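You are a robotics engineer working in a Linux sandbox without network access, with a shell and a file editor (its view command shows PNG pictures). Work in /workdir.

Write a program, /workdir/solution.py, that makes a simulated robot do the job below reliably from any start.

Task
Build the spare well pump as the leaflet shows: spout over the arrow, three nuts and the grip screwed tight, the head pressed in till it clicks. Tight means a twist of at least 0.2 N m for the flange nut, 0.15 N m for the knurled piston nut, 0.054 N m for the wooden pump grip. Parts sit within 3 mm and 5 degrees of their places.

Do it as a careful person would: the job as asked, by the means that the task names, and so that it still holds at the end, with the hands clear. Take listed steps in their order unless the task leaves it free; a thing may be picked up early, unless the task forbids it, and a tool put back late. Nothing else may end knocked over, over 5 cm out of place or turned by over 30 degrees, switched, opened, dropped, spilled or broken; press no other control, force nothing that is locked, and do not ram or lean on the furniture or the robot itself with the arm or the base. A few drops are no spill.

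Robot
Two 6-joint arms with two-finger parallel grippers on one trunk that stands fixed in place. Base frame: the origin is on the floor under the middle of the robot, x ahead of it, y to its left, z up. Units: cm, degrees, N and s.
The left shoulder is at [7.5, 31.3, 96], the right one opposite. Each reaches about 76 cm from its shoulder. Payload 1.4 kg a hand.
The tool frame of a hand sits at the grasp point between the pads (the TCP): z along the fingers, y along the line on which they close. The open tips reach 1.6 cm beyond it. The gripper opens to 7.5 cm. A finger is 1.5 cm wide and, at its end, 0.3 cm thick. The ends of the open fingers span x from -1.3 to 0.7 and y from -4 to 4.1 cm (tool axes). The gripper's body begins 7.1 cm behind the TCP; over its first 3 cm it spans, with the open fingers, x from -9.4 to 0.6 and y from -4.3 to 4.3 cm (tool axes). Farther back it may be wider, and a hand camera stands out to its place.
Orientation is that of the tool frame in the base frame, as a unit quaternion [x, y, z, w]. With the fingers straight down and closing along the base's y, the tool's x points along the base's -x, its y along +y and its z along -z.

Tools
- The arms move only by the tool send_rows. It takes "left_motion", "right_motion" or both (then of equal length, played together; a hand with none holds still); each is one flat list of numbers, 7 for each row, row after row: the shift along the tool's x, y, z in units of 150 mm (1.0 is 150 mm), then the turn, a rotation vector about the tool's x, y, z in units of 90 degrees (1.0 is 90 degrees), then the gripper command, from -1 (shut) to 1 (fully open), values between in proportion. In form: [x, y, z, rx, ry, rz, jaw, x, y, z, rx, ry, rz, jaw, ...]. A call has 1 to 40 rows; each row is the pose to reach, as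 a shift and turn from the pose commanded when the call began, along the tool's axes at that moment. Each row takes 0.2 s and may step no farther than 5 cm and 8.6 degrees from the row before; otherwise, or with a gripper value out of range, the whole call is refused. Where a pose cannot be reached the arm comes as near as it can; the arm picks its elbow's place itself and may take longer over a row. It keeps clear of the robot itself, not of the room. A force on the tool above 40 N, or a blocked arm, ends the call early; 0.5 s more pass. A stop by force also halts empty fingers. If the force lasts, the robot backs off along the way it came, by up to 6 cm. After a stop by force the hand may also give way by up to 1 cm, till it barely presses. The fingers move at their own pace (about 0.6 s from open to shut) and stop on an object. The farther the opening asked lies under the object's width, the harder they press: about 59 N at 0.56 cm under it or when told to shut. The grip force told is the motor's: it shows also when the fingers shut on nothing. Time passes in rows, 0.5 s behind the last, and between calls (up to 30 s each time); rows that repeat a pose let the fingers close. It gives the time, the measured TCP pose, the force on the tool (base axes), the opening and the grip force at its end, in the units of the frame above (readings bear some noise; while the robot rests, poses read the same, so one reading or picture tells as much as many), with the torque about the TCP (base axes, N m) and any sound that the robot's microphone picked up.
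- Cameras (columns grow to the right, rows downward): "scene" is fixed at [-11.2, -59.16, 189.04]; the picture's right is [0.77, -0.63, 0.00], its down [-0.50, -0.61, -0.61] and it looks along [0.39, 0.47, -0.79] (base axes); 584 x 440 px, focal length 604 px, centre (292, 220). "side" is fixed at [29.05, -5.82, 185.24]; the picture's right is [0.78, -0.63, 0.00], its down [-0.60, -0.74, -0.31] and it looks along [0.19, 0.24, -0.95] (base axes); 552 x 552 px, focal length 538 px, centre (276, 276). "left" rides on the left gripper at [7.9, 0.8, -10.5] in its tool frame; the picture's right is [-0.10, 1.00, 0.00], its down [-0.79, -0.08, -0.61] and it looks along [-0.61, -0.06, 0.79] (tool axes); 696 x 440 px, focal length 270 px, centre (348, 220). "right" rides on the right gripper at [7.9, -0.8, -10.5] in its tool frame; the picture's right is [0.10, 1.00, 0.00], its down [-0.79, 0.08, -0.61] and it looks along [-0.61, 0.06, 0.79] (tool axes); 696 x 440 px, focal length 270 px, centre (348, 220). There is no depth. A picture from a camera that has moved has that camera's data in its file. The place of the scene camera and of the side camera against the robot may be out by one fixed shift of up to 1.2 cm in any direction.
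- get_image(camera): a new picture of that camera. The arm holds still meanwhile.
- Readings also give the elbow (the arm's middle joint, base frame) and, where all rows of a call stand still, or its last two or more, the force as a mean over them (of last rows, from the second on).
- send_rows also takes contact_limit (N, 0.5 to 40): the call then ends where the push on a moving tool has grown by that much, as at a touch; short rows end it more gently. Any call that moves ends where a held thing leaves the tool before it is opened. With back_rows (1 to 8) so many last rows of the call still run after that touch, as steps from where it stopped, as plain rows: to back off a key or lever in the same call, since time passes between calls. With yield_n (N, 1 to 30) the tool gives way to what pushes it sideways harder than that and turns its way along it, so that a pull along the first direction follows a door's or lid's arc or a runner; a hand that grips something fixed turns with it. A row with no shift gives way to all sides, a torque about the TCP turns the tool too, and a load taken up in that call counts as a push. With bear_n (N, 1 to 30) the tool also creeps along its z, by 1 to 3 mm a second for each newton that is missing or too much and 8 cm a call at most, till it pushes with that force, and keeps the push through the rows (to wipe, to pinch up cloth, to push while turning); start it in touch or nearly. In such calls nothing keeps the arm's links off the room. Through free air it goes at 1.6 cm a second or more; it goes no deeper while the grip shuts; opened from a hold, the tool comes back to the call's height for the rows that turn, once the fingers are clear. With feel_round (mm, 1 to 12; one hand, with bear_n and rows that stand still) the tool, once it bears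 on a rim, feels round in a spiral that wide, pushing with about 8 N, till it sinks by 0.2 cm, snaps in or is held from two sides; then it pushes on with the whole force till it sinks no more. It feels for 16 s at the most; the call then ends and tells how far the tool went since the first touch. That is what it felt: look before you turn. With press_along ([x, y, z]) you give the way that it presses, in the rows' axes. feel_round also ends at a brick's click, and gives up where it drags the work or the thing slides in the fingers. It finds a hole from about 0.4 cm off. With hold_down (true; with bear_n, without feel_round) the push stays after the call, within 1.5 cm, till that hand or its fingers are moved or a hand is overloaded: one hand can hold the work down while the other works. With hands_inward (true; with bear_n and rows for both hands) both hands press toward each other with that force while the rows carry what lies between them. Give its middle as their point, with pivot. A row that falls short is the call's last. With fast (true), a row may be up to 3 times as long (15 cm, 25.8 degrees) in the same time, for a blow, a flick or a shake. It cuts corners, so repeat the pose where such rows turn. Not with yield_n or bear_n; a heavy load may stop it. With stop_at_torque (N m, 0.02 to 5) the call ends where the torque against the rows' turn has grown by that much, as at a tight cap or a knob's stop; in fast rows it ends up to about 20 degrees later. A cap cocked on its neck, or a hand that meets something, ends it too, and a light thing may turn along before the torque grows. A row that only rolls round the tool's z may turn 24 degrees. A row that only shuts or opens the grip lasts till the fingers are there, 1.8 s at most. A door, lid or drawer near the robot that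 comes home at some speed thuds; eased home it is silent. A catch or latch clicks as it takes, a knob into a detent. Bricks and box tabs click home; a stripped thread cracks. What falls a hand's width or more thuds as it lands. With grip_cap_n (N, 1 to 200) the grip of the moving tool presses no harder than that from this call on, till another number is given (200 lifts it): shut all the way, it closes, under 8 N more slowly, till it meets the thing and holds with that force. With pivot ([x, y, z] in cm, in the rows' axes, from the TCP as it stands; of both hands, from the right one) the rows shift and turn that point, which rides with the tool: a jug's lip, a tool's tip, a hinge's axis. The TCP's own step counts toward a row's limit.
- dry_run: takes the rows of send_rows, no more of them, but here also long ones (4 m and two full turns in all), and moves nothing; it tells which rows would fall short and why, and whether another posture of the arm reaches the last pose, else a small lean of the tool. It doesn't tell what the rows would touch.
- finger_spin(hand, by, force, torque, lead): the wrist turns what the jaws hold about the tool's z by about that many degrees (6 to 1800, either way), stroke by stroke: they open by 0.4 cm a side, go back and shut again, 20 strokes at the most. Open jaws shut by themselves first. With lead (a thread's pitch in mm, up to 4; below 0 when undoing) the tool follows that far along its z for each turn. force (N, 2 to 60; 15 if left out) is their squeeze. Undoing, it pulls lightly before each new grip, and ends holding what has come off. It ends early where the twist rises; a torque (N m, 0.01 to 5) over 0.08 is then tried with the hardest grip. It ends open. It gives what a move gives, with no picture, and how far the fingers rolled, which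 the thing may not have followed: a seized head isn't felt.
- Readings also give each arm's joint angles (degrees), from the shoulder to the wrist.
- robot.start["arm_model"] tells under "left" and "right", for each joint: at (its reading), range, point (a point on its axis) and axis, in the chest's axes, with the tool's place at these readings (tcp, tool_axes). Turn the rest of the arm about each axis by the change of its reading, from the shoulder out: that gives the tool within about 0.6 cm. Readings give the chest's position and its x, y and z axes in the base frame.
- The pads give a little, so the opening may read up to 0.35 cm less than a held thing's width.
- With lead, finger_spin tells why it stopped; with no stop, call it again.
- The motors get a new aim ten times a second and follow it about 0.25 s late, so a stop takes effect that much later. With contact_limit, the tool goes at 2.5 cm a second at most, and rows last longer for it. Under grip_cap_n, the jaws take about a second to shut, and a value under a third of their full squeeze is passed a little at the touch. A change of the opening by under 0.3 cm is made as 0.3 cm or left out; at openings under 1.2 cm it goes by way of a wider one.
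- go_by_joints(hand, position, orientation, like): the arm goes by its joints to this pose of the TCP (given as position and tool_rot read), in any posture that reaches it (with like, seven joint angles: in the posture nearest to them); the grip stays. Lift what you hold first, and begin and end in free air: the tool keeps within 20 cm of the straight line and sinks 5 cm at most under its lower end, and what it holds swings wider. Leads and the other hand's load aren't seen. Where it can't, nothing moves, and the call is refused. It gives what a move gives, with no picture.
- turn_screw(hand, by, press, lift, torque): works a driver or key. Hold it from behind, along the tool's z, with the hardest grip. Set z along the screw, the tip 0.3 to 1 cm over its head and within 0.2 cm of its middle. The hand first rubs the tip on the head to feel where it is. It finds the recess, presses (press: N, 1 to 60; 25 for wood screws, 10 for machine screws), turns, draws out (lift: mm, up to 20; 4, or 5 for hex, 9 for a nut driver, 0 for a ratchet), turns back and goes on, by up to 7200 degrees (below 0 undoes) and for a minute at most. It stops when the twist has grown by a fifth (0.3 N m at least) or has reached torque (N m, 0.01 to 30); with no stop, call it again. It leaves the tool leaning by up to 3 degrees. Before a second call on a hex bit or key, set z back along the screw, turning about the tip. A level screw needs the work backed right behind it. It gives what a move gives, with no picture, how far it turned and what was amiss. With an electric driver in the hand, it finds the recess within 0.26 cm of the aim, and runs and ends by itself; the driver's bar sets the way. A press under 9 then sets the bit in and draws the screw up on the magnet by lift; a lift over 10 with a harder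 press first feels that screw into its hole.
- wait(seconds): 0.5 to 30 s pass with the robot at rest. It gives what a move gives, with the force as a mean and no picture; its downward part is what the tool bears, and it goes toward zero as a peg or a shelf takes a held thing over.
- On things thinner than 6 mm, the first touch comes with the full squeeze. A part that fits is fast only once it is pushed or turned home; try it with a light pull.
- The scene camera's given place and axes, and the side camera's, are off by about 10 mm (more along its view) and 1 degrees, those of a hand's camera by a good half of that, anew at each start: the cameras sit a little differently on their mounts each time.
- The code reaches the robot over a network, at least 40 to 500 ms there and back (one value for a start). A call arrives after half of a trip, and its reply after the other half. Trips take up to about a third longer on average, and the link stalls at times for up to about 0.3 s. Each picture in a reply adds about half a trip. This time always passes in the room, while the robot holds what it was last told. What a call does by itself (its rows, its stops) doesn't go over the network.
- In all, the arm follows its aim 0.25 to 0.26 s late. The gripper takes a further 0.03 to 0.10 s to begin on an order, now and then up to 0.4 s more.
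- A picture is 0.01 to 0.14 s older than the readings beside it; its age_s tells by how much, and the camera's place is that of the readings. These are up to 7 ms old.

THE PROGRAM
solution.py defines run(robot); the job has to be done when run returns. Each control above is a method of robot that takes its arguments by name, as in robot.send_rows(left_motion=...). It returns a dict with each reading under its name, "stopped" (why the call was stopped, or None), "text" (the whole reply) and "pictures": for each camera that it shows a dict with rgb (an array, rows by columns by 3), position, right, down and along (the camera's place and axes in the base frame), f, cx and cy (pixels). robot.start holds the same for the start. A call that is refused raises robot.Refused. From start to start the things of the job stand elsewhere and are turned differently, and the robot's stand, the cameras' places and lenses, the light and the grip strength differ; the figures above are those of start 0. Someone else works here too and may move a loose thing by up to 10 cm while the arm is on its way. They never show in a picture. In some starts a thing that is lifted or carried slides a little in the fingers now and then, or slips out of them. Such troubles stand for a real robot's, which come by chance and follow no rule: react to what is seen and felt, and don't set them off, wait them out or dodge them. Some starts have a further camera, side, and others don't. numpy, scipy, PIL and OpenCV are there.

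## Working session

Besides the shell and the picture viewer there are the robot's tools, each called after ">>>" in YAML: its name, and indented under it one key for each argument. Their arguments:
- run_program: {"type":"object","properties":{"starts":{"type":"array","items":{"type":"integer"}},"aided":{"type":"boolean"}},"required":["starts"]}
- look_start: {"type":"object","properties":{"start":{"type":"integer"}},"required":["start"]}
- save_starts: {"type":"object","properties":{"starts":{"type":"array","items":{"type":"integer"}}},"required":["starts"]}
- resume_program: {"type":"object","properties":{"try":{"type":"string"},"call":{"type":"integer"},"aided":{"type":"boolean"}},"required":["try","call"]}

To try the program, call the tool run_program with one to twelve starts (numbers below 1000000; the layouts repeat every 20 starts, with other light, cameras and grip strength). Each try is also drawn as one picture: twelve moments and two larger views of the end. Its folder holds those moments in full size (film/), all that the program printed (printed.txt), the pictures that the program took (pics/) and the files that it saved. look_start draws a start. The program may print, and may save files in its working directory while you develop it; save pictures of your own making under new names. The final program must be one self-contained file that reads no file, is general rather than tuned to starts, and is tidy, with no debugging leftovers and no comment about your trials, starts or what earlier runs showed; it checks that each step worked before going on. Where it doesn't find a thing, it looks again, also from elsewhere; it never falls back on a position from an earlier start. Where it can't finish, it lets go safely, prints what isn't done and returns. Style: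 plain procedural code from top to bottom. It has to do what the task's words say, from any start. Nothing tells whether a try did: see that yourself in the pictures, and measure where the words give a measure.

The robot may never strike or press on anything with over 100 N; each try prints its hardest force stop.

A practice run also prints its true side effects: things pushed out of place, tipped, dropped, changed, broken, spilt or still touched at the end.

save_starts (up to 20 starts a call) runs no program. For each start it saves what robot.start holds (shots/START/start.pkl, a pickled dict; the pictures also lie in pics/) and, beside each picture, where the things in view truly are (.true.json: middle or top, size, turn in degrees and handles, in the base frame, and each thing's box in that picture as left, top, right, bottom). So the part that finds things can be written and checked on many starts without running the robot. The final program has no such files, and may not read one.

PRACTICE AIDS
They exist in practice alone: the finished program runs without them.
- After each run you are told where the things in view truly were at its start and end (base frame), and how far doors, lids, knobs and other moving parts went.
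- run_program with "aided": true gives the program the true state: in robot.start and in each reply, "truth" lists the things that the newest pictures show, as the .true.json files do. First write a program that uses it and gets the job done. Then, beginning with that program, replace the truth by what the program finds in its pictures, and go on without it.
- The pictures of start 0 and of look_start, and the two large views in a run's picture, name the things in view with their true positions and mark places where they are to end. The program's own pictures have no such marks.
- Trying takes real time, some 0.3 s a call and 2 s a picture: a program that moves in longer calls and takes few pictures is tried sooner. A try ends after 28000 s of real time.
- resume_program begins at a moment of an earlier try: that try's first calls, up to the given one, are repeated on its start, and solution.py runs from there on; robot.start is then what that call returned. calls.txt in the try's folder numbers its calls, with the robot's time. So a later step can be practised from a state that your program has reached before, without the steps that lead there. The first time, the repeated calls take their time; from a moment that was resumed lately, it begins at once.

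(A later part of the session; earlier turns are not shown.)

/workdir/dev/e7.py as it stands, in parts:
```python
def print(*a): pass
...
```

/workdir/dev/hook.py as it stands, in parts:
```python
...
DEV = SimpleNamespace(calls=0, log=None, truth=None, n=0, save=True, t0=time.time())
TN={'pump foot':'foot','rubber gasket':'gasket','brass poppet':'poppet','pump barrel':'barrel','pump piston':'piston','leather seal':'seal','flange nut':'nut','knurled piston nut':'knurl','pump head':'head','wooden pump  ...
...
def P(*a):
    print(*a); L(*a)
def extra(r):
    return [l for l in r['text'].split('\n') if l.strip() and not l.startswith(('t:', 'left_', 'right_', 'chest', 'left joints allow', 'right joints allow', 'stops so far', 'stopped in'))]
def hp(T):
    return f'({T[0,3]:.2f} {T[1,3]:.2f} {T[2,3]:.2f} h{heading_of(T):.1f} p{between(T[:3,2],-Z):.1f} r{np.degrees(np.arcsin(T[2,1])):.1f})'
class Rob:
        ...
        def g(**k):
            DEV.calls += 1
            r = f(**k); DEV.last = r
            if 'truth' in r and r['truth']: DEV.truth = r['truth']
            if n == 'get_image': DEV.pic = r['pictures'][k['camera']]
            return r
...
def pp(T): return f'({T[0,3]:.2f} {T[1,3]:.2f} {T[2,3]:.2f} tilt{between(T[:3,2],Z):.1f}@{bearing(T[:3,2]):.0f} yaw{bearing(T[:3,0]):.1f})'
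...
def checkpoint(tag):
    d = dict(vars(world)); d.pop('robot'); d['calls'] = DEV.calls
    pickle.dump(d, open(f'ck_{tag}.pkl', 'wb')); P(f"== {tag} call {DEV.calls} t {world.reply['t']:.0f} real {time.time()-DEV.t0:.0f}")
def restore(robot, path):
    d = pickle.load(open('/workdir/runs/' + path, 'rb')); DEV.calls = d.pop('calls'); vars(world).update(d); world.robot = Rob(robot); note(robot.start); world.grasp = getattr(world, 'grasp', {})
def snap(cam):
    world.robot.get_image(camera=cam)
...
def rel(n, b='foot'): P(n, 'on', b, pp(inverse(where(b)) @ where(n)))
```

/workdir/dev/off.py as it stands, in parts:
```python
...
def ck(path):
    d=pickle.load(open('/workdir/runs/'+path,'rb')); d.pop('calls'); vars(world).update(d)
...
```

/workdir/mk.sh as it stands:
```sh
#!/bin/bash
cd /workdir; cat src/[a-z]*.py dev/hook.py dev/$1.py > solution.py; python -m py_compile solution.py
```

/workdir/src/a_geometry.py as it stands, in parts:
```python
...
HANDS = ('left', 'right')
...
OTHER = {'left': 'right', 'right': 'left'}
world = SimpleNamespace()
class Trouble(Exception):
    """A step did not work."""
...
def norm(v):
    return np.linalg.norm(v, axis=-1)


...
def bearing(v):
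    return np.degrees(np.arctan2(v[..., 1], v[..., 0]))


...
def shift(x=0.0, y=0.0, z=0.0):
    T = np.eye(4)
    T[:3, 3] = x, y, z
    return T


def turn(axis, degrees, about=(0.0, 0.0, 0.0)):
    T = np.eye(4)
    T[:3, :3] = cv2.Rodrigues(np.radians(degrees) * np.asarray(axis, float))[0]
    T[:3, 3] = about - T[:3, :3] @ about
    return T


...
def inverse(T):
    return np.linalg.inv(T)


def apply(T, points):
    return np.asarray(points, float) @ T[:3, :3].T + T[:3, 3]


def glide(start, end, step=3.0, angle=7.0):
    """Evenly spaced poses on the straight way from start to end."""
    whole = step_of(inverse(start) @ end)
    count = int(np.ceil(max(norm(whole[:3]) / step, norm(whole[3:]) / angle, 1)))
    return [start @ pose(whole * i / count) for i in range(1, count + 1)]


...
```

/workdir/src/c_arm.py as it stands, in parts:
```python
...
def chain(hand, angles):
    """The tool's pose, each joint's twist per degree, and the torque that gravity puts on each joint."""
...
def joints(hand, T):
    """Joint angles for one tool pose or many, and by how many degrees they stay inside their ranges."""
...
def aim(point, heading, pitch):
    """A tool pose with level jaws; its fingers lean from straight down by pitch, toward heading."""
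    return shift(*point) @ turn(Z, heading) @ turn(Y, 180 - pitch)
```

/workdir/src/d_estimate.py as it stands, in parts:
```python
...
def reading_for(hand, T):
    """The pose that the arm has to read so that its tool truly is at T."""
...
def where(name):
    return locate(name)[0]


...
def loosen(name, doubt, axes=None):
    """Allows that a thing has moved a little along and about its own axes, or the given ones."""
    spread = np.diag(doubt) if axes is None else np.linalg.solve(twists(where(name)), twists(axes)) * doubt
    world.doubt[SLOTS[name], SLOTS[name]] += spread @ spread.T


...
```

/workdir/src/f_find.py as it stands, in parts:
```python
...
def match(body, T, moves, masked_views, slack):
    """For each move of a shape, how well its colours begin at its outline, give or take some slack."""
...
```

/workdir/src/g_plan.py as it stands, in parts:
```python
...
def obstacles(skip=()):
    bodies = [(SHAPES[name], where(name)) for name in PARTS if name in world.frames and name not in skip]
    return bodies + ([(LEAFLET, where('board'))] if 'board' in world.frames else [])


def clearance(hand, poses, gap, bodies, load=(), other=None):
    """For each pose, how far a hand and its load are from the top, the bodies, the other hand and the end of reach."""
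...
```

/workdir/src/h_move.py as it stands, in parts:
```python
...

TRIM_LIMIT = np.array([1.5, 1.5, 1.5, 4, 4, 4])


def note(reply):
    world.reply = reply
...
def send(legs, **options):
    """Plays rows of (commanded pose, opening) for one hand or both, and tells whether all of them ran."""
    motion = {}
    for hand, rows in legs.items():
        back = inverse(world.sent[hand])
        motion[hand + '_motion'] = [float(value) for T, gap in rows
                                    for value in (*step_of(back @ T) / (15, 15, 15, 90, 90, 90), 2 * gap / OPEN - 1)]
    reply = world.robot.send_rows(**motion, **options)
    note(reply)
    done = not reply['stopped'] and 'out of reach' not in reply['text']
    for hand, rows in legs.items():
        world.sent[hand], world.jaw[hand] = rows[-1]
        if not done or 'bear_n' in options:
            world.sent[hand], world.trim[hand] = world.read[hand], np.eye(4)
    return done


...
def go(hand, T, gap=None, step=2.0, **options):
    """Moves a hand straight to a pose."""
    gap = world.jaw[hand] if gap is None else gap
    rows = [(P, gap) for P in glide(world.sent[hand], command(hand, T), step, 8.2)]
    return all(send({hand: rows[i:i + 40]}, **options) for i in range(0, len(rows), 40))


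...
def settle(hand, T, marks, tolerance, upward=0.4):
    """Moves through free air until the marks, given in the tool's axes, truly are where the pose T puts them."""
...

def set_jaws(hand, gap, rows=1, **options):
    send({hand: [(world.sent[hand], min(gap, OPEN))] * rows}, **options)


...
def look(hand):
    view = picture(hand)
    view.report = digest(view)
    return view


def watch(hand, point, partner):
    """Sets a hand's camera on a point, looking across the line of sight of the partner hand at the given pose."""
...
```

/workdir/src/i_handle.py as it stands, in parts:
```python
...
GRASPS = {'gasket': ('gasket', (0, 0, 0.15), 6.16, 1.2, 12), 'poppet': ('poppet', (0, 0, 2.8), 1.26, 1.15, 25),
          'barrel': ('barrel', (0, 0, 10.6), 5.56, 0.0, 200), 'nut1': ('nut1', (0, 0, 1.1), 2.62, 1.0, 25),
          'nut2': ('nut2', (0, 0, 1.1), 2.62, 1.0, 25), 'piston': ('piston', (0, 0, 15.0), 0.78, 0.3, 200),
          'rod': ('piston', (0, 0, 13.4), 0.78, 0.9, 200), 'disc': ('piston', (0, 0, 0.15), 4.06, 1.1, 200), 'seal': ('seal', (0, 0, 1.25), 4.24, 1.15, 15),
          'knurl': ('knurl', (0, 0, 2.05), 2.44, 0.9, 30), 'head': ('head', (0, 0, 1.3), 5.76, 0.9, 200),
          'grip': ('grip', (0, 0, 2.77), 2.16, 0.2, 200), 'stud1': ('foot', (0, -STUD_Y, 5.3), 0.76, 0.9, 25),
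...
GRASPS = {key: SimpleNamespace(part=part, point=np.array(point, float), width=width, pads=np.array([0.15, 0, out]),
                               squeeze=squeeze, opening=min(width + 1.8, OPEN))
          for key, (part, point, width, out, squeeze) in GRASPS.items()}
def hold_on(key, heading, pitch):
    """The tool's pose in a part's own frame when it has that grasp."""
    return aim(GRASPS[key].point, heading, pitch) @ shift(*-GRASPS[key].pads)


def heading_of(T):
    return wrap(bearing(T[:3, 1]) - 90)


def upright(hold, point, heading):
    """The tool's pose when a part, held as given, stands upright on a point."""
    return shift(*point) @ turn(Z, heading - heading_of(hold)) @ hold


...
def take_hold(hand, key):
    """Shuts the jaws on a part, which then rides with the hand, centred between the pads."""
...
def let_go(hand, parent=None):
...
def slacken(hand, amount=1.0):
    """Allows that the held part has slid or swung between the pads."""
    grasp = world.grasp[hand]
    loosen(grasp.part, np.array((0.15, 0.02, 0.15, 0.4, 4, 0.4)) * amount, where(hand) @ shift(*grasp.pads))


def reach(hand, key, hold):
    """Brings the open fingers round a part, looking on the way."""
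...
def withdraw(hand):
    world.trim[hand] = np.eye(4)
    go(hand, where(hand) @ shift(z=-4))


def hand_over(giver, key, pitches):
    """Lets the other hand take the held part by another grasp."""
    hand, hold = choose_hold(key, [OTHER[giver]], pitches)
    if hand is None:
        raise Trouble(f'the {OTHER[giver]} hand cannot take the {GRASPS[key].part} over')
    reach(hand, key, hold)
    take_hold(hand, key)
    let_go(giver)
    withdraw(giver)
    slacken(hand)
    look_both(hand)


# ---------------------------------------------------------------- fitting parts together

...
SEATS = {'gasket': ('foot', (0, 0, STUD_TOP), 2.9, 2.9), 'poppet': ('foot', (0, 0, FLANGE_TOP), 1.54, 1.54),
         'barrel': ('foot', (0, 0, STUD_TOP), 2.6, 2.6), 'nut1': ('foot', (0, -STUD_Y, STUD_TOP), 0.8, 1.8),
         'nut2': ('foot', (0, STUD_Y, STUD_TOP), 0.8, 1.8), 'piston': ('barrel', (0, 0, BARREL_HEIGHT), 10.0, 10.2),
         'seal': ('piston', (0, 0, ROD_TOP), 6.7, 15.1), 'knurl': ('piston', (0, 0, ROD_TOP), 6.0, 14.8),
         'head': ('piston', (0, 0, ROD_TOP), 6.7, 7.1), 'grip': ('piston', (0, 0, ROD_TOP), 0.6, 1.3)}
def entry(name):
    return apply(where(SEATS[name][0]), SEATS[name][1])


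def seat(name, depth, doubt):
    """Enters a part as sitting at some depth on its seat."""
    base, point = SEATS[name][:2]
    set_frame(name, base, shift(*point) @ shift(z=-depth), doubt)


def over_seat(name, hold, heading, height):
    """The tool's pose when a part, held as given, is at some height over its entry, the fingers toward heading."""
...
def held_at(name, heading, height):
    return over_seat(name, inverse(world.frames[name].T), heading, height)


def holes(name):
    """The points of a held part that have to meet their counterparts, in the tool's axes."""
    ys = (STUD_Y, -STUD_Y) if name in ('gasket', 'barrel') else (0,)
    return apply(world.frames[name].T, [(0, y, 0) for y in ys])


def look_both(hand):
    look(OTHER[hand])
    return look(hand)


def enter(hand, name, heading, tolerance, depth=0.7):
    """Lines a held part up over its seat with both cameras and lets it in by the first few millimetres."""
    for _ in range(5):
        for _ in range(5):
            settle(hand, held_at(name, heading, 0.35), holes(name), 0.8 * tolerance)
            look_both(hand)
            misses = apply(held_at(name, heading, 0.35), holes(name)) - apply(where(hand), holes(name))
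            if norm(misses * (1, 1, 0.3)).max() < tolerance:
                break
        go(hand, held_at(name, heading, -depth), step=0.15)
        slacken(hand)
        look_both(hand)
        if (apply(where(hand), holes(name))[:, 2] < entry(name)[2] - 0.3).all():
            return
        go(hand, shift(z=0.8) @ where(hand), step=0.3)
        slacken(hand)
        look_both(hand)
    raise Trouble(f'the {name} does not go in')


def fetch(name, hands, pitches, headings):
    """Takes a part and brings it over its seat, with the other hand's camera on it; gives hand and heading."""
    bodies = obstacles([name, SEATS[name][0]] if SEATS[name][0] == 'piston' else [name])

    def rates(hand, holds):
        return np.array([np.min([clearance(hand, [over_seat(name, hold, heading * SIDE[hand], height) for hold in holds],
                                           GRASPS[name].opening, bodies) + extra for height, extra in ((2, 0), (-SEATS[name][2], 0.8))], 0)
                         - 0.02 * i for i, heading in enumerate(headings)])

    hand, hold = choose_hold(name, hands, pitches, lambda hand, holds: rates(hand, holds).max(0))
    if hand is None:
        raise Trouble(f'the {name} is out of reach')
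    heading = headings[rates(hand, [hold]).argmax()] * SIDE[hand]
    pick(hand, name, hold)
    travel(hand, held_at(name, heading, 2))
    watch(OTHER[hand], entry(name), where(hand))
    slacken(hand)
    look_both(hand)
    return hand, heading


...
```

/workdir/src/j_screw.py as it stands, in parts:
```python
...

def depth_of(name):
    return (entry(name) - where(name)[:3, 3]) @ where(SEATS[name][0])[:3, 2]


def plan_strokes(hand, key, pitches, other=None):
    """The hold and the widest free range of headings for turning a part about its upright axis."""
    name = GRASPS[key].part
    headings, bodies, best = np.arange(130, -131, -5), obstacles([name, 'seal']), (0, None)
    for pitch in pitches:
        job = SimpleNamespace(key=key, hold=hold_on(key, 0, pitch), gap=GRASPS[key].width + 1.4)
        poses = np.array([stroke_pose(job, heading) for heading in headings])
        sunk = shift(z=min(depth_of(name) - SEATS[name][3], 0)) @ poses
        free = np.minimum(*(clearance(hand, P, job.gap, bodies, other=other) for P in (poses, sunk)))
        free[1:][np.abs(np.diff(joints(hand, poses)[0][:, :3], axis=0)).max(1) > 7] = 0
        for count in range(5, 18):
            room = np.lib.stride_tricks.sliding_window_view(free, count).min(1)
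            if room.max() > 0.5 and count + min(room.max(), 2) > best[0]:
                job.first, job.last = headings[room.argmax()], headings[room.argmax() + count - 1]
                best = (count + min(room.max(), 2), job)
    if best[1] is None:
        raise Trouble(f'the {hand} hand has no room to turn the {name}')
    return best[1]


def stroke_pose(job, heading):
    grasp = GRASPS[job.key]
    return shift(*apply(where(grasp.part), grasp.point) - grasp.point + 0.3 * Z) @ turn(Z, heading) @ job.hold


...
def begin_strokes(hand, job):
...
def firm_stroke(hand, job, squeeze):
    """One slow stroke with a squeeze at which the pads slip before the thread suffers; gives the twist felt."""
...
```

```bash
cd /workdir && python - <<'E'
def sub(f,a,b,c=1):
    s=open(f).read(); assert a in s,(f,a); open(f,'w').write(s.replace(a,b) if c==0 else s.replace(a,b,c))
s=open('src/i_handle.py').read()
i=s.index('def hand_over'); j=s.index('# ---------------------------------------------------------------- fitting parts')
s=s[:i]+'''def take_from(hand, key, heading, pitch):
    """Takes hold of an upright round part with the fingers toward heading; the other hand lets go of it."""
    name = GRASPS[key].part
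    giver = world.frames[name].parent
    reach(hand, key, hold_on(key, heading - bearing(where(name)[:3, 0]), pitch))
    take_hold(hand, key)
    if giver in HANDS:
        let_go(giver)
        withdraw(giver)
        slacken(hand)
        look_both(hand)


'''+s[j:]
i=s.index('def enter('); j=s.index('def fetch(')
s=s[:i]+'''def depth_of(name):
    return (entry(name) - where(name)[:3, 3]) @ where(SEATS[name][0])[:3, 2]


def enter(hand, name, heading, tolerance, depths=(0.7,)):
    """Lines a held part up over its seat with both cameras and lets it in by the first few millimetres."""
    for _ in range(5):
        for _ in range(5):
            settle(hand, held_at(name, heading, 0.35), holes(name), 0.8 * tolerance)
            look_both(hand)
            misses = apply(held_at(name, heading, 0.35), holes(name)) - apply(where(hand), holes(name))
            if norm(misses * (1, 1, 0.3)).max() < tolerance:
                break
        for depth in depths:
            go(hand, held_at(name, heading, -depth), step=0.15)
            slacken(hand)
            look_both(hand)
            if (apply(where(hand), holes(name))[:, 2] > entry(name)[2] - depth + 0.4).any():
                break
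        else:
            return
        go(hand, held_at(name, heading, 0.8), step=0.3)
        slacken(hand)
        look_both(hand)
    raise Trouble(f'the {name} does not go in')


'''+s[j:]
open('src/i_handle.py','w').write(s)
sub('src/j_screw.py','''def depth_of(name):
    return (entry(name) - where(name)[:3, 3]) @ where(SEATS[name][0])[:3, 2]


''','')
sub('src/i_handle.py',"6.0, 14.8)","6.0, 14.81)")
E
cat > dev/x4.py <<'E'
def tr(*names): P('   ',[(TN.get(t['name']),t['centre'],t['yaw'],t['tilt']) for t in DEV.truth if TN.get(t['name']) in names])
def run(robot):
    restore(robot,'036_start1/ck_rundown.pkl')
    A,B='left','right'
    withdraw(A)
    settle(B, held_at('piston',60,2.0), holes('piston'), 0.25, 1.0); slacken(B); look_both(B)
    take_from(A,'disc',-65,90); rel('piston','barrel'); tr('piston','knurl')
    checkpoint('disc')
    job=plan_strokes(B,'knurl',(80,90,70),where(A)); P(job.first,job.last,hp(job.hold))
    begin_strokes(B,job)
    for sq in (25,35,35,45):
        P(sq,firm_stroke(B,job,sq)); slacken(A,0.5); look(B); tr('piston','knurl')
    checkpoint('tight')
    withdraw(B)
    take_from(B,'piston',60,85)
    watch(A,entry('piston'),where(B))
    enter(B,'piston',60,0.08,(0.7,2.1))
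    go(B, held_at('piston',60,-10), step=0.6)
    let_go(B,'foot'); seat('piston',10.2,(0.15,0.15,0.2,0.5,0.5,0.1)); world.covered|={'seal','knurl'}
    withdraw(B); look_both(B); rel('piston','barrel'); tr('piston','knurl')
    checkpoint('pistondown')
    name='head'
    hand,heading=fetch(name,HANDS,(45,35,55),(-45,-30,-60))
    enter(hand,name,heading,0.06)
    checkpoint('headin')
E
./mk.sh x4
```

```text
(no output)
```

>>> resume_program:
  try: "036_start1"
  call: 370
  aided: true

```text
start 1: the program ran to its end; ended at 705 s after 128 calls; force stops 0; side effects: spare pump head is still touched; picture: runs/037_start1/film.png
truly, at the start (base frame, cm): pump foot middle [53.6, 2.0, 76.4], turned -90.0 degrees; rubber gasket middle [37.0, 31.0, 74.1], turned -90.0 degrees; brass poppet middle [46.6, 19.7, 74.8], turned -60.0 degrees; pump barrel middle [50.4, 31.0, 79.4], turned -90.0 degrees; pump piston middle [43.6, -35.5, 81.4], turned 82.0 degrees; leather seal middle [61.3, -24.3, 73.9], turned -168.0 degrees; flange nut middle [43.6, 12.4, 74.0], turned -70.0 degrees; flange nut middle [36.2, 2.9, 74.0], turned 74.0 degrees; knurled piston nut middle [41.3, -11.0, 74.5], turned 5.0 degrees; pump head middle [51.0, -32.0, 74.6], turned -90.0 degrees; wooden pump grip middle [38.0, -30.0, 75.1], turned -90.0 degrees; pump board middle [47.0, 2.0, 73.2], turned -90.0 degrees
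truly, at the end (base frame, cm): pump foot middle [53.7, 2.0, 76.4], turned -90.0 degrees; rubber gasket middle [53.1, 1.9, 76.9], turned 90.0 degrees; pump barrel middle [50.4, 1.9, 83.3], turned -90.0 degrees; pump piston middle [53.0, 1.9, 87.5], turned -157.0 degrees; leather seal middle [52.9, 1.9, 81.4], turned -43.0 degrees; flange nut middle [53.1, 8.6, 78.7], turned 158.0 degrees; flange nut middle [36.2, 2.9, 74.0], turned 74.0 degrees; pump head middle [52.9, 2.0, 96.5], turned -64.0 degrees; wooden pump grip middle [38.0, -30.0, 75.1], turned -90.0 degrees; pump board middle [47.0, 2.0, 73.2], turned -90.0 degrees; pump leaflet middle [73.8, 4.5, 85.3], turned -89.0 degrees
piston on barrel (0.30 -0.01 14.27 tilt2.8@-167 yaw-3.1)
    [('piston', [52.9, 2.0, 99.4], -156.0, 2), ('knurl', [52.7, 2.0, 94.2], 66.0, 2)]
== disc call 388 t 586 real 383
80 30 (-0.79 0.00 2.50 h0.0 p70.0 r0.0)
25 0.1
    [('piston', [52.7, 1.9, 99.2], -157.0, 2), ('knurl', [52.5, 2.0, 94.0], 34.0, 2)]
35 0.16
    [('piston', [52.7, 2.1, 99.1], -157.0, 1), ('knurl', [52.6, 2.1, 93.9], 10.0, 1)]
35 0.23
    [('piston', [52.7, 2.2, 98.9], -157.0, 2), ('knurl', [52.6, 2.2, 93.6], -25.0, 2)]
45 0.22
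    [('piston', [52.7, 2.3, 98.8], -157.0, 2), ('knurl', [52.6, 2.2, 93.5], -35.0, 2)]
== tight call 420 t 632 real 464
piston on barrel (0.06 0.00 2.05 tilt0.3@153 yaw0.0)
    [('piston', [53.0, 1.9, 87.5], -157.0, 0), ('knurl', [53.0, 1.9, 82.3], -35.0, 0)]
== pistondown call 454 t 666 real 529
== headin call 498 t 704 real 583
```

```bash
cd /workdir && sed -n '/== disc/,/== tight/p' runs/037_start1/log.txt | sed 's/  */ /g' | cut -c1-230 | grep -v "^ " ; python dev/mont.py 037 388 398 420 498 -s 0.5
```

```text
== disc call 388 t 586 real 383
80 30 (-0.79 0.00 2.50 h0.0 p70.0 r0.0)
#389 t589 r n3 (51.93 -0.55 96.84 h55.2 p70.4 r0.0) lag[-0.06 0.26 0.16] [ 0.3 -0.3 0.3] F[2.4, 0.8, 0.5] T[-0.06, 0.04, 0.04] g3.83/0.0 
#390 look r dT[ 0.02 -0.06 -0.03 0.13 0.18 -0.25] boar:228/81 barr:635/83 pist:453/81 knur:86/98 seal:189/93 righ:256/89 | piston d[-0.05 0.11 -0.13] off[-0.37 0.13 1.66] tilt2.5
#391 t590 r n2 (53.42 1.67 95.53 h55.2 p69.9 r-0.1) lag[-0.12 0.08 -0. ] [-0.1 -0. 0.2] F[-2.8, -1.0, -0.2] T[0.04, -0.02, 0.01] g3.83/0.0 
#392 t592 r n6 (53.93 1.40 95.58 h79.8 p70.3 r0.0) lag[ 0.09 -0.04 0.05] [ 0.2 -0.1 -0.2] F[0.6, 1.0, 0.4] T[0.0, 0.02, 0.05] g3.83/0.1 {'fast': True} 
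#393 t593 r n1 (53.92 1.40 95.57 h79.9 p70.2 r-0.0) lag[ 0.08 -0.03 0.05] [ 0.2 -0.1 -0.1] F[-1.0, -0.7, -0.1] T[-0.05, 0.04, -0.02] g3.83/0.0 
#394 t595 r n3 (53.93 1.39 95.53 h79.9 p70.1 r0.0) lag[ 0.09 -0.04 0.01] [ 0.2 0. -0.1] F[-0.8, 0.0, 0.2] T[0.02, -0.01, 0.03] g2.38/21.2 {'grip_cap_n': 25} 
#395 t598 r n13 (53.18 1.84 95.44 h31.0 p69.8 r0.4) lag[-0.09 0.02 -0.04] [0.2 0.3 1. ] F[2.0, 1.7, 0.1] T[0.05, -0.01, 0.1] g2.43/24.1 
#396 t599 r n2 (53.20 1.74 95.44 h30.2 p70.0 r0.0) lag[-0.08 -0.08 -0.04] [-0.1 -0. 0.3] F[-0.1, -1.2, 0.3] T[0.01, 0.0, 0.0] g3.83/0.1 {'grip_cap_n': 200} 
#397 t600 r n1 (53.13 1.71 95.26 h30.1 p70.0 r0.0) lag[-0.02 -0.07 -0.11] [-0. 0. 0.1] F[1.1, 0.4, -0.2] T[0.04, 0.02, 0.02] g3.83/0.0 
#398 t602 r n6 (53.64 1.37 95.53 h79.8 p70.0 r0.0) lag[-0.06 -0.03 0.16] [ 0. -0.1 -0.2] F[-3.2, -0.9, -1.2] T[0.03, 0.0, -0.04] g3.83/0.0 {'fast': True} 
25 0.1
#399 look r dT[ 0. -0.03 0.01 0.1 0.03 0.08] barr:733/83 pist:447/99 knur:101/100 seal:245/95 righ:256/100 | piston d[-0. -0.05 -0.03] off[-0.53 0.05 1.45] tilt2.7
#400 t603 r n1 (53.73 1.31 95.49 h80.0 p70.1 r-0.1) lag[0.03 0.01 0.15] [ 0.1 -0.1 0. ] F[3.5, 2.0, -0.5] T[-0.09, 0.06, -0.04] g3.83/0.0 
#401 t605 r n3 (53.72 1.33 95.41 h79.7 p70.0 r-0.3) lag[0.02 0.03 0.07] [-0.1 -0.3 -0.3] F[3.2, 0.4, -0.2] T[0.01, 0.1, 0.02] g2.43/33.5 {'grip_cap_n': 35} 
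#402 t608 r n13 (53.03 1.84 95.31 h31.4 p69.8 r-0.1) lag[-0.12 0.16 -0. ] [-0.1 0.1 1.3] F[-2.2, -1.7, -0.1] T[0.01, 0.04, 0.16] g2.26/33.8 
#403 t610 r n2 (53.13 1.69 95.35 h30.4 p69.7 r-0.2) lag[-0.02 -0. 0.04] [-0.3 0.1 0.4] F[-0.9, -1.3, 0.8] T[-0.02, -0.02, 0.04] g3.86/0.1 {'grip_cap_n': 200} 
#404 t610 r n1 (53.13 1.69 95.36 h30.4 p69.7 r-0.2) lag[-0.07 -0.01 0.07] [-0.3 0.1 0.4] F[-1.6, -0.9, -0.7] T[0.0, 0.02, 0.03] g3.86/0.0 
#405 t612 r n6 (53.68 1.16 95.31 h79.7 p70.1 r-0.0) lag[-0.06 -0.15 0.02] [ 0.1 -0. -0.3] F[-3.4, -1.0, -0.6] T[0.01, -0.02, -0.05] g3.86/0.1 {'fast': True} 
35 0.16
#406 look r dT[-0.02 0.02 0.02 -0.04 -0.03 0.07] barr:724/81 pist:436/93 knur:96/96 seal:242/97 righ:256/100 | piston d[ 0.01 -0.06 -0.07] off[-0.48 -0. 1.33] tilt2.2
#407 t613 r n1 (53.66 1.21 95.33 h79.9 p70.3 r0.1) lag[-0.07 -0.06 0.1 ] [ 0.3 0. -0.1] F[-2.0, 0.0, 0.8] T[0.03, 0.0, -0.02] g3.86/0.0 
#408 t616 r n3 (53.82 1.19 95.30 h79.8 p70.1 r0.1) lag[ 0.08 -0.08 0.07] [ 0.1 0.1 -0.2] F[-2.0, -0.2, 0.0] T[-0.02, 0.01, -0.04] g2.27/32.7 {'grip_cap_n': 35} 
#409 t619 r n13 (52.99 1.90 95.12 h31.7 p69.5 r0.1) lag[-0.24 0.24 -0.1 ] [-0.2 0.5 1.7] F[-0.8, -1.6, 0.2] T[0.03, -0.01, 0.23] g2.35/37.4 
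#410 t620 r n2 (53.21 1.67 95.19 h30.5 p69.8 r-0.2) lag[-0.02 0.01 -0.02] [-0.2 0.1 0.5] F[-0.7, -0.3, 0.3] T[-0.02, 0.0, 0.03] g3.85/0.0 {'grip_cap_n': 200} 
#411 t621 r n1 (53.21 1.66 94.94 h30.4 p69.9 r-0.1) lag[ 0.02 -0.03 -0.07] [-0.2 0. 0.4] F[-1.9, -2.2, 0.3] T[0.01, -0.03, -0.01] g3.85/0.1 
#412 t622 r n6 (53.78 1.09 95.12 h79.7 p70.1 r-0.1) lag[ 0.04 -0.21 0.12] [ 0.1 -0.1 -0.3] F[-4.9, -1.3, -1.1] T[-0.02, 0.0, -0.06] g3.85/0.0 {'fast': True} 
35 0.23
#413 look r dT[-0.02 0.01 0. 0.01 -0.01 0.17] barr:722/87 pist:440/95 knur:95/83 seal:239/98 righ:256/96 | piston d[-0.01 -0. 0.01] off[-0.49 0.04 1.12] tilt2.1
#414 t624 r n1 (53.69 1.22 95.13 h79.8 p70.2 r0.1) lag[-0.03 -0.12 0.11] [ 0.2 0. -0.2] F[0.5, -0.4, 0.1] T[-0.01, 0.0, -0.03] g3.85/0.0 
#415 t626 r n3 (53.66 1.21 95.11 h79.9 p70.1 r0.2) lag[-0.06 -0.13 0.09] [ 0.2 0.2 -0.1] F[1.2, -0.3, 0.9] T[-0.03, 0.08, 0.13] g2.31/42.7 {'grip_cap_n': 45} 
#416 t629 r n13 (53.00 1.89 95.01 h31.4 p69.9 r-0.1) lag[-0.17 0.18 0.01] [-0. 0.1 1.3] F[-1.8, -1.0, -0.1] T[0.02, 0.01, 0.22] g2.25/38.0 
#417 t630 r n2 (53.10 1.75 95.06 h30.4 p69.9 r-0.2) lag[-0.07 0.04 0.06] [-0.2 0. 0.3] F[-1.5, -0.7, -0.2] T[-0.02, -0.03, 0.04] g3.85/0.1 {'grip_cap_n': 200} 
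#418 t631 r n1 (53.11 1.74 95.03 h30.4 p69.9 r-0.2) lag[-0.08 -0.02 0.1 ] [-0.3 0. 0.4] F[-1.7, -1.8, 0.5] T[-0.01, 0.0, 0.03] g3.85/0.1 
#419 t632 r n6 (53.73 1.26 94.98 h79.9 p70.2 r0.1) lag[-0.02 -0.11 0.06] [ 0.3 0.1 -0.2] F[-3.2, -0.6, -0.6] T[0.01, 0.01, -0.01] g3.85/0.0 {'fast': True} 
45 0.22
#420 look r dT[ 0.01 -0.02 -0.01 0.07 0.03 0.04] barr:858/80 pist:440/99 knur:92/92 seal:238/97 righ:256/100 | piston d[ 0.01 -0.02 -0.01] off[-0.48 0.05 1.02] tilt2.0
== tight call 420 t 632 real 464[ WARN:0@0.019] global loadsave.cpp:275 findDecoder imread_('/workdir/runs/037_start1/o0398.jpg'): can't open/read file: check file path/integrity
Traceback (most recent call last):
  File "/workdir/dev/mont.py", line 19, in <module>
    im=cv2.resize(im,None,fx=sc,fy=sc,interpolation=cv2.INTER_AREA if sc<1 else cv2.INTER_CUBIC)
cv2.error: OpenCV(4.12.0) /io/opencv/modules/imgproc/src/resize.cpp:4208: error: (-215:Assertion failed) !ssize.empty() in function 'resize'
```

View /workdir/v/a.png

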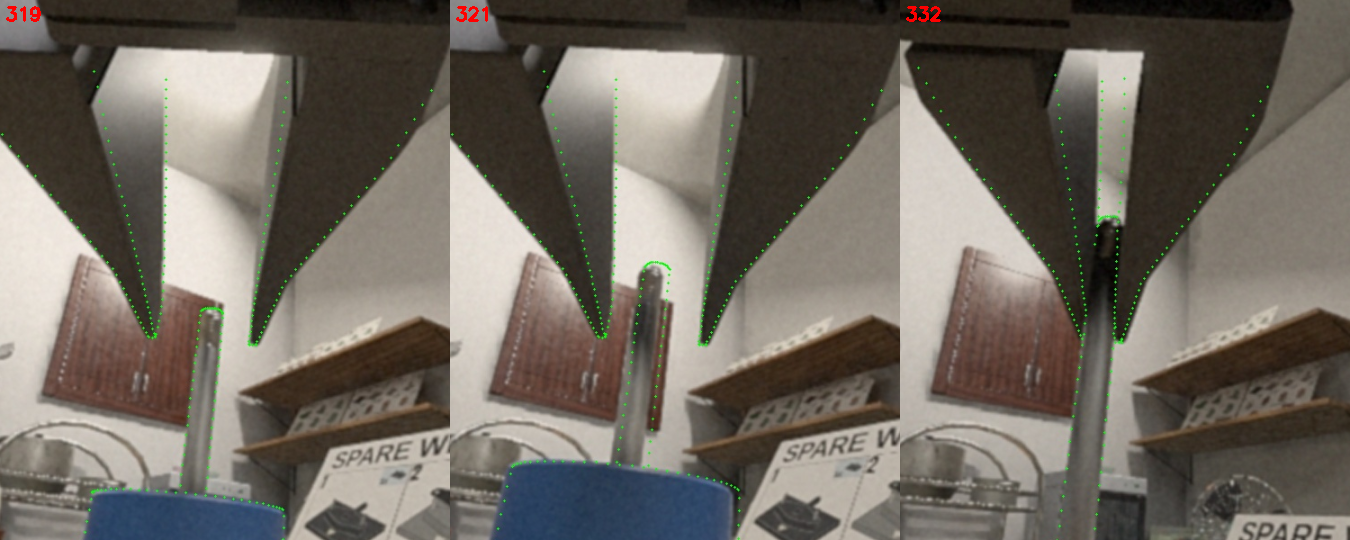

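```bash
cd /workdir && cat > dev/x4.py <<'E'
def tr(*names): P('   ',[(TN.get(t['name']),t['centre'],t['yaw'],t['tilt']) for t in DEV.truth if TN.get(t['name']) in names])
def run(robot):
    restore(robot,'037_start1/ck_headin.pkl')
    name='head'; hand=list(world.grasp)[0]; heading=heading_of(where(hand))
    def at(h): return upright(inverse(world.frames[name].T), entry('piston')+h*Z, heading)
    go(hand, at(0.5), step=0.4); slacken(hand); loosen('piston',(0.1,0.1,0,0.2,0.2,0))
    watch(OTHER[hand],entry('piston'),where(hand)); look_both(hand); rel(name,'barrel')
    settle(hand, at(0.3), holes(name), 0.06); look_both(hand); rel(name,'barrel')
    go(hand, at(-0.8), step=0.15); slacken(hand); look_both(hand); rel(name,'barrel'); tr('head','barrel')
    checkpoint('headon')
    for f in (10,20,30):
        down=[float(v) for v in where(hand)[:3,:3].T@-Z]
        send({hand:[(world.sent[hand],0.0)]*12}, bear_n=f, press_along=down); P(f,extra(world.reply),world.reply[hand+'_force'])
        slacken(hand); look_both(hand); rel(name,'barrel'); tr('head','barrel')
        if 'click' in world.reply['text']: break
    let_go(hand,'barrel'); withdraw(hand); look_both(hand); rel(name,'barrel'); tr('head','barrel')
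    checkpoint('head')
    name='grip'
    hand,heading=fetch(name,HANDS,(50,45,55,60,40),(-90,))
    enter(hand,name,heading,0.06,(0.5,))
    go(hand, held_at(name,heading,-1.2), step=0.15); slacken(hand); look_both(hand); rel('grip','barrel'); P(depth_of('grip')); tr('grip','piston')
    checkpoint('gripon')
E
./mk.sh x4
```

```text
(no output)
```

>>> resume_program:
  try: "037_start1"
  call: 498
  aided: true

```text
start 1: the program crashed; ended at 735 s after 30 calls; force stops 0; side effects: none; picture: runs/038_start1/film.png
truly, at the start (base frame, cm): pump foot middle [53.6, 2.0, 76.4], turned -90.0 degrees; rubber gasket middle [37.0, 31.0, 74.1], turned -90.0 degrees; brass poppet middle [46.6, 19.7, 74.8], turned -60.0 degrees; pump barrel middle [50.4, 31.0, 79.4], turned -90.0 degrees; pump piston middle [43.6, -35.5, 81.4], turned 82.0 degrees; leather seal middle [61.3, -24.3, 73.9], turned -168.0 degrees; flange nut middle [43.6, 12.4, 74.0], turned -70.0 degrees; flange nut middle [36.2, 2.9, 74.0], turned 74.0 degrees; knurled piston nut middle [41.3, -11.0, 74.5], turned 5.0 degrees; pump head middle [51.0, -32.0, 74.6], turned -90.0 degrees; wooden pump grip middle [38.0, -30.0, 75.1], turned -90.0 degrees; pump board middle [47.0, 2.0, 73.2], turned -90.0 degrees
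truly, at the end (base frame, cm): pump foot middle [53.7, 2.0, 76.4], turned -90.0 degrees; rubber gasket middle [53.2, 1.9, 76.9], turned 90.0 degrees; pump barrel middle [50.5, 1.9, 83.3], turned -90.0 degrees; pump piston middle [53.1, 1.9, 87.5], turned -157.0 degrees; leather seal middle [53.1, 1.9, 81.4], turned -43.0 degrees; flange nut middle [53.1, 8.6, 78.7], turned 158.0 degrees; flange nut middle [36.3, 2.9, 74.0], turned 74.0 degrees; knurled piston nut middle [53.1, 1.9, 82.3], turned -35.0 degrees; pump head middle [53.1, 1.9, 90.3], turned -62.0 degrees; wooden pump grip middle [38.1, -30.0, 75.1], turned -90.0 degrees; pump board middle [47.1, 2.0, 73.2], turned -90.0 degrees; pump leaflet middle [73.8, 4.5, 85.3], turned -89.0 degrees
head on barrel (-0.00 -0.04 13.04 tilt0.5@72 yaw-155.2)
head on barrel (-0.07 0.01 12.76 tilt0.0@-24 yaw-155.6)
head on barrel (-0.03 -0.02 12.35 tilt0.5@56 yaw-155.4)
    [('barrel', [50.4, 1.9, 83.3], -90.0, 0), ('head', [53.0, 1.9, 90.8], -64.0, 1)]
== headon call 515 t 720 real 217
10 [] [-5.2, -4.0, 10.5]
head on barrel (-0.04 0.02 12.23 tilt2.1@62 yaw-155.5)
    [('barrel', [50.4, 1.9, 83.3], -90.0, 0), ('head', [53.0, 1.9, 90.7], -63.0, 3)]
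20 [] [-12.6, -11.3, 18.6]
head on barrel (-0.01 0.09 12.39 tilt3.9@62 yaw-155.3)
    [('barrel', [50.4, 1.9, 83.3], -90.0, 0), ('head', [53.0, 1.9, 90.6], -62.0, 4)]
30 [] [-17.4, -14.9, 29.2]
head on barrel (-0.26 -0.11 12.75 tilt5.4@60 yaw-155.4)
    [('barrel', [50.5, 1.9, 83.4], -90.0, 0), ('head', [53.1, 1.9, 90.5], -62.0, 5)]
head on barrel (-0.22 -0.05 12.50 tilt5.6@74 yaw-155.8)
    [('barrel', [50.5, 1.9, 83.3], -90.0, 0), ('head', [53.1, 1.9, 90.3], -62.0, 3)]
== head call 528 t 734 real 268
Traceback (most recent call last):
  File "solution.py", line 1513, in run
    hand,heading=fetch(name,HANDS,(50,45,55,60,40),(-90,))
                 ~~~~~^^^^^^^^^^^^^^^^^^^^^^^^^^^^^^^^^^^^
  File "solution.py", line 1310, in fetch
    raise Trouble(f'the {name} is out of reach')
<run_path>.Trouble: the grip is out of reach
```

```bash
cd /workdir && sed -n '/== headon/,$p' runs/038_start1/log.txt | grep -v look | sed 's/  */ /g' | cut -c1-250 | grep "^#"; cat > dev/t_stiff.py <<'E'
exec(open('/workdir/dev/off.py').read())
import re
D=[]
for f in glob.glob('/workdir/runs/*/log.txt'):
    for l in open(f):
        m=re.match(r'#\d+ t\d+ ([lr]) n\d+ \((\S+) (\S+) (\S+) h(\S+) p(\S+) r(\S+)\) lag\[(.*?)\] \[(.*?)\] F\[(.*?)\] T\[(.*?)\] g(\S+)/(\S+)(.*)',l)
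        if not m or 'bear' in m[14] or 'stop' in m[14] or 'fast' in m[14]: continue
        hand={'l':'left','r':'right'}[m[1]]; T=aim([float(m[i]) for i in (2,3,4)],float(m[5]),float(m[6]))
        lag=np.array(m[8].split()+m[9].split(),float); F=np.array(m[10].split(','),float); M=np.array(m[11].split(','),float)
        q=joints(hand,T)[0]; C=shift(*-lag[:3])@turn(lag[3:],-1,T[:3,3])@T
        dq=q-joints(hand,C)[0]; J=chain(hand,q)[1]
        tau=np.degrees(J.T@np.r_[F,100*M+np.cross(T[:3,3],F)])/100
        D.append(np.r_[dq,tau,norm(F)])
D=np.array(D); print(len(D),(D[:,12]>8).sum())
for j in range(6):
    x,y=D[:,j],D[:,6+j]; ok=np.abs(x)<8
    for it in range(5):
        k=(x[ok]@y[ok])/(x[ok]@x[ok]); r=y-k*x; ok=np.abs(r)<3*r[ok].std()
    print(j,'Nm/deg',round(k,3),'Nm/rad',round(k*57.3,1),'res',r[ok].std().round(3),'range',np.percentile(np.abs(y),[50,90,99,100]))
E
python dev/t_stiff.py
```

```text
#516 t724 r n12 (53.92 1.72 91.24 h44.7 p45.4 r-0.1) lag[-0.21 -0.22 -0.04] [ 0. 0.3 -0.2] F[-5.2, -4.0, 10.5] T[0.04, -0.04, -0.1] g5.56/55.1 {'bear_n': 10, 'press_along': [0.7101722346018677, 0.0015886150236218961, 0.7040261880803133]} 
#519 t727 r n12 (53.91 1.84 90.94 h44.8 p46.2 r0.6) lag[-0.02 0.1 -0.37] [ 0.9 -0.1 0.1] F[-12.6, -11.3, 18.6] T[0.14, -0.02, 0.07] g5.55/54.3 {'bear_n': 20, 'press_along': [0.712945856516416, 0.0004895913068236448, 0.7012189144457148]} 
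#522 t731 r n12 (53.95 1.67 90.35 h44.9 p46.5 r1.1) lag[ 0.03 0. -0.88] [0.5 0.2 0.1] F[-17.4, -14.9, 29.2] T[0.1, 0.08, 0.09] g5.55/55.1 {'bear_n': 30, 'press_along': [0.723269793223763, -0.010470681649130315, 0.6904861845365606]} 
#525 t734 r n2 (54.06 1.65 89.01 h44.5 p46.4 r0.2) lag[ 0.02 -0.09 -1.98] [-1.3 0.1 -0.3] F[-1.6, -2.5, 0.7] T[0.0, 0.09, 0.04] g7.46/0.1 {'grip_cap_n': 200} 
#526 t734 r n2 (52.26 -0.19 89.55 h44.6 p45.6 r-0.7) lag[ 0.25 0.16 -2.12] [-1.2 -0.1 0. ] F[2.2, 2.7, -0.2] T[0.01, -0.01, 0.02] g7.46/0.0 
605 12
0 Nm/deg 0.037 Nm/rad 2.1 res 0.305 range [0.2  0.52 0.99 2.32]
1 Nm/deg 0.733 Nm/rad 42.0 res 0.713 range [0.37 2.02 3.09 5.01]
2 Nm/deg 0.307 Nm/rad 17.6 res 0.774 range [0.54 1.47 2.97 3.73]
3 Nm/deg 0.163 Nm/rad 9.3 res 0.479 range [0.32 0.9  1.74 2.14]
4 Nm/deg 0.152 Nm/rad 8.7 res 0.141 range [0.09 0.27 0.43 0.54]
5 Nm/deg 0.022 Nm/rad 1.3 res 0.073 range [0.05 0.13 0.25 0.36]
```

```bash
cd /workdir && python - <<'E'
def sub(f,a,b,c=1):
    s=open(f).read(); assert a in s,(f,a); open(f,'w').write(s.replace(a,b) if c==0 else s.replace(a,b,c))
sub('src/h_move.py',"if not done or 'bear_n' in options:","if not done:")
sub('src/h_move.py','''def set_jaws(''','''def push(hand, T, point, force):
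    """Commands a hand so far beyond the pose T that its soft joints put just this force on a point."""
    reading = reading_for(hand, T)
    q = joints(hand, reading)[0]
    ideal, axes, _ = chain(hand, q)
    torques = np.degrees(axes.T @ np.r_[force, np.cross(point, force)]) / 100
    beyond = chain(hand, q + torques * (GIVE + world.errors[hand][12:18]))[0] @ inverse(ideal) @ reading
    poses = glide(world.sent[hand], beyond, 0.5, 1.5)
    return send({hand: [(P, world.jaw[hand]) for P in poses + 3 * poses[-1:]]})


def set_jaws(''')
sub('src/h_move.py','TRIM_LIMIT = np.array([1.5, 1.5, 1.5, 4, 4, 4])\n','TRIM_LIMIT = np.array([1.5, 1.5, 1.5, 4, 4, 4])\n# Degrees by which each joint trails its command per N m.\nGIVE = np.degrees(1 / np.array([80, 80, 80, 40, 30, 30]))\n')
E
cat > dev/x4.py <<'E'
def tr(*names): P('   ',[(TN.get(t['name']),t['centre'],t['yaw'],t['tilt']) for t in DEV.truth if TN.get(t['name']) in names])
def stiff(hand):
    r=world.reply; q=joints(hand,world.read[hand])[0]; dq=q-joints(hand,world.sent[hand])[0]; J=chain(hand,q)[1]
    F,M=np.array(r[hand+'_force']),np.array(r[hand+'_wrist_torque'])
    tau=np.degrees(J.T@np.r_[F,100*M+np.cross(world.read[hand][:3,3],F)])/100
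    P('  F',F,M,'dq',dq,'tau',tau,'K',np.degrees(tau/dq).round(),extra(r),r['stopped'])
def run(robot):
    restore(robot,'038_start1/ck_headon.pkl')
    name='head'; hand=list(world.grasp)[0]; heading=heading_of(where(hand))
    def at(h): return upright(inverse(world.frames[name].T), entry('piston')+h*Z, heading)
    for f in (10,17,24,30,35):
        push(hand, at(-0.4), entry('piston'), -f*Z); stiff(hand)
        snap(OTHER[hand]); tr('head','barrel')
        if 'click' in world.reply['text']: break
    push(hand, at(-0.6), entry('piston'), -0*Z); stiff(hand)
    let_go(hand,'barrel'); withdraw(hand); loosen(name,(0,0,.3,1,1,0)); look_both(hand); rel(name,'barrel'); tr('head','barrel')
    checkpoint('head')
E
./mk.sh x4
```

```text
(no output)
```

>>> resume_program:
  try: "038_start1"
  call: 515
  aided: true

```text
start 1: the program crashed; ended at 734 s after 7 calls; force stops 3, the hardest at 43 N; side effects: spare pump barrel is still touched; spare pump head is still touched; picture: runs/039_start1/film.png
truly, at the start (base frame, cm): pump foot middle [53.6, 2.0, 76.4], turned -90.0 degrees; rubber gasket middle [37.0, 31.0, 74.1], turned -90.0 degrees; brass poppet middle [46.6, 19.7, 74.8], turned -60.0 degrees; pump barrel middle [50.4, 31.0, 79.4], turned -90.0 degrees; pump piston middle [43.6, -35.5, 81.4], turned 82.0 degrees; leather seal middle [61.3, -24.3, 73.9], turned -168.0 degrees; flange nut middle [43.6, 12.4, 74.0], turned -70.0 degrees; flange nut middle [36.2, 2.9, 74.0], turned 74.0 degrees; knurled piston nut middle [41.3, -11.0, 74.5], turned 5.0 degrees; pump head middle [51.0, -32.0, 74.6], turned -90.0 degrees; wooden pump grip middle [38.0, -30.0, 75.1], turned -90.0 degrees; pump board middle [47.0, 2.0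, 73.2], turned -90.0 degrees
truly, at the end (base frame, cm): pump foot middle [53.7, 2.0, 76.4], turned -90.0 degrees; rubber gasket middle [53.1, 1.9, 76.9], turned 90.0 degrees; pump barrel middle [50.4, 1.9, 83.3], turned -90.0 degrees; pump piston middle [53.0, 1.9, 87.5], turned -157.0 degrees; flange nut middle [53.1, 8.6, 78.7], turned 158.0 degrees; flange nut middle [36.3, 2.9, 74.0], turned 74.0 degrees; pump head middle [53.1, 1.9, 90.2], turned -62.0 degrees; wooden pump grip middle [38.1, -30.0, 75.1], turned -90.0 degrees; pump board middle [47.1, 2.0, 73.2], turned -90.0 degrees; pump leaflet middle [73.8, 4.5, 85.3], turned -89.0 degrees
solution.py:1513: RuntimeWarning: divide by zero encountered in divide
  P('  F',F,M,'dq',dq,'tau',tau,'K',np.degrees(tau/dq).round(),extra(r),r['stopped'])
  F [-1.6 -0.4  7.6] [-0.03 -0.06 -0.04] dq [0. 0. 0. 0. 0. 0.] tau [ 0.28 -4.1  -2.53 -0.77  0.14 -0.02] K [ inf -inf -inf -inf  inf -inf] ['heard: snap'] stopped in row 17 (right hand): the force on the tool passed its limit at 42 N (the readings are from after the stop); the commanded pose is now the measured one
    [('barrel', [50.4, 1.9, 83.3], -90.0, 0), ('head', [53.0, 1.9, 90.2], -62.0, 0)]
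  F [-2.9 -2.7  9.4] [-0.07  0.05 -0.05] dq [0. 0. 0. 0. 0. 0.] tau [-0.39 -4.84 -2.5  -0.46  0.   -0.03] K [-inf -inf -inf -inf  inf -inf] [] stopped in row 15 (right hand): the force on the tool passed its limit at 42 N (the readings are from after the stop); the commanded pose is now the measured one
    [('barrel', [50.4, 1.9, 83.3], -90.0, 0), ('head', [53.0, 1.9, 90.2], -62.0, 0)]
  F [-2.7 -2.1  9.1] [ 0.   -0.01 -0.07] dq [0. 0. 0. 0. 0. 0.] tau [-0.2  -4.79 -2.62 -0.65  0.06 -0.06] K [-inf -inf -inf -inf  inf -inf] [] stopped in row 15 (right hand): the force on the tool passed its limit at 43 N (the readings are from after the stop); the commanded pose is now the measured one
    [('barrel', [50.4, 1.9, 83.3], -90.0, 0), ('head', [53.1, 1.9, 90.2], -62.0, 0)]
Traceback (most recent call last):
  File "solution.py", line 1519, in run
    push(hand, at(-0.4), entry('piston'), -f*Z); stiff(hand)
    ~~~~^^^^^^^^^^^^^^^^^^^^^^^^^^^^^^^^^^^^^^^
  File "solution.py", line 992, in push
    return send({hand: [(P, world.jaw[hand]) for P in poses + 3 * poses[-1:]]})
  File "solution.py", line 1466, in send
    d = _send(legs, **o); r = world.reply
  File "solution.py", line 945, in send
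    reply = world.robot.send_rows(**motion, **options)
  File "solution.py", line 1459, in g
    r = f(**k); DEV.last = r
Refused: motion must be a list of 7 to 280 entries
```

```bash
cd /workdir && sed -i 's/np.array(\[80, 80, 80, 40, 30, 30\])/np.array([320, 320, 320, 100, 50, 50])/' src/h_move.py && sed -i "s/if 'click' in world.reply\['text'\]: break/if world.reply['stopped']: break/; s/(10,17,24,30,35)/(10,16,22,28)/" dev/x4.py && cat >> dev/x4.py <<'E'
    P(pp(where('grip')))
E
./mk.sh x4
cat > dev/t_k.py <<'E'
exec(open('/workdir/dev/off.py').read())
ck('038_start1/ck_head.pkl'); world.grasp={}
T=where('grip'); print(T.round(2))
for hand in ('right',):
  for p in (30,40,50,60):
    for h in (90,-90):
        H=hold_on('grip',h,p); P=T@H
        print(p,h,hp(P),joints(hand,P),clearance(hand,[P,P@shift(z=-4),shift(z=3)@P],3.96,obstacles(['grip'])))
    for hd in (90,):
        S=over_seat('grip',H,hd,0); print('   seat',hp(S),joints(hand,S),clearance(hand,[shift(z=2)@S,shift(z=-.6)@S],3.96,obstacles(['grip','piston'])))
E
python dev/t_k.py
```

```text
[[  1.    -0.     0.    39.32]
 [  0.     1.    -0.01 -29.85]
 [ -0.     0.01   1.    73.21]
 [  0.     0.     0.     1.  ]]
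30 90 (39.33 -29.84 76.22 h90.2 p30.4 r0.1) (array([ -7.6 ,  33.29, 115.65,  35.7 ,  30.05,  99.05]), np.float64(18.94632023007668)) [1.65 4.   4.  ]
30 -90 (39.33 -29.90 76.22 h-89.8 p29.6 r-0.1) (array([  7.68,  33.08, 115.84,  35.38, -29.34, -98.56]), np.float64(19.44369037559362)) [1.65 4.   4.  ]
   seat (54.29 2.15 98.64 h90.0 p30.0 r0.0) (array([29.79, 62.94, 13.76, 87.28, 25.71, 56.51]), np.float64(-33.1966028797277)) [-17.68 -14.69]
40 90 (39.33 -29.88 76.23 h90.2 p40.4 r0.1) (array([-12.34,  37.06, 112.39,  41.12,  39.2 , 106.31]), np.float64(11.68992249343161)) [1.73 2.35 4.  ]
40 -90 (39.33 -29.85 76.23 h-89.8 p39.6 r-0.1) (array([  12.46,   36.71,  112.69,   40.63,  -38.54, -105.71]), np.float64(12.29088023549528)) [1.73 2.76 4.  ]
   seat (54.29 2.10 98.64 h90.0 p40.0 r0.0) (array([27.17, 63.15, 13.76, 82.11, 34.87, 56.15]), np.float64(-21.604355050411925)) [-11.83  -8.86]
50 90 (39.33 -29.92 76.22 h90.2 p50.4 r0.1) (array([-16.56,  42.58, 107.5 ,  49.23,  47.49, 115.31]), np.float64(2.694084895952443)) [ 0.57 -2.77  0.57]
50 -90 (39.33 -29.81 76.22 h-89.8 p49.6 r-0.1) (array([  16.72,   42.1 ,  107.93,   48.5 ,  -46.9 , -114.55]), np.float64(3.453002233986041)) [ 0.89 -2.33  0.89]
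   seat (54.29 2.06 98.64 h90.0 p50.0 r0.0) (array([24.64, 64.  , 13.76, 75.79, 44.12, 54.46]), np.float64(-9.552751155583437)) [-5.69 -2.8 ]
60 90 (39.33 -29.97 76.21 h90.2 p60.4 r0.1) (array([-20.14,  49.97, 100.71,  60.85,  54.55, 126.88]), np.float64(-8.88419282996334)) [-5.25 -8.92 -5.25]
60 -90 (39.33 -29.77 76.21 h-89.8 p59.6 r-0.1) (array([  20.35,   49.34,  101.3 ,   59.83,  -54.08, -125.9 ]), np.float64(-7.897300531324802)) [-4.87 -8.39 -4.87]
   seat (54.29 2.02 98.62 h90.0 p60.0 r0.0) (array([22.31, 54.69, 36.07, 55.88, 53.23, 50.58]), np.float64(3.2526284288574203)) [0.89 3.62]
```

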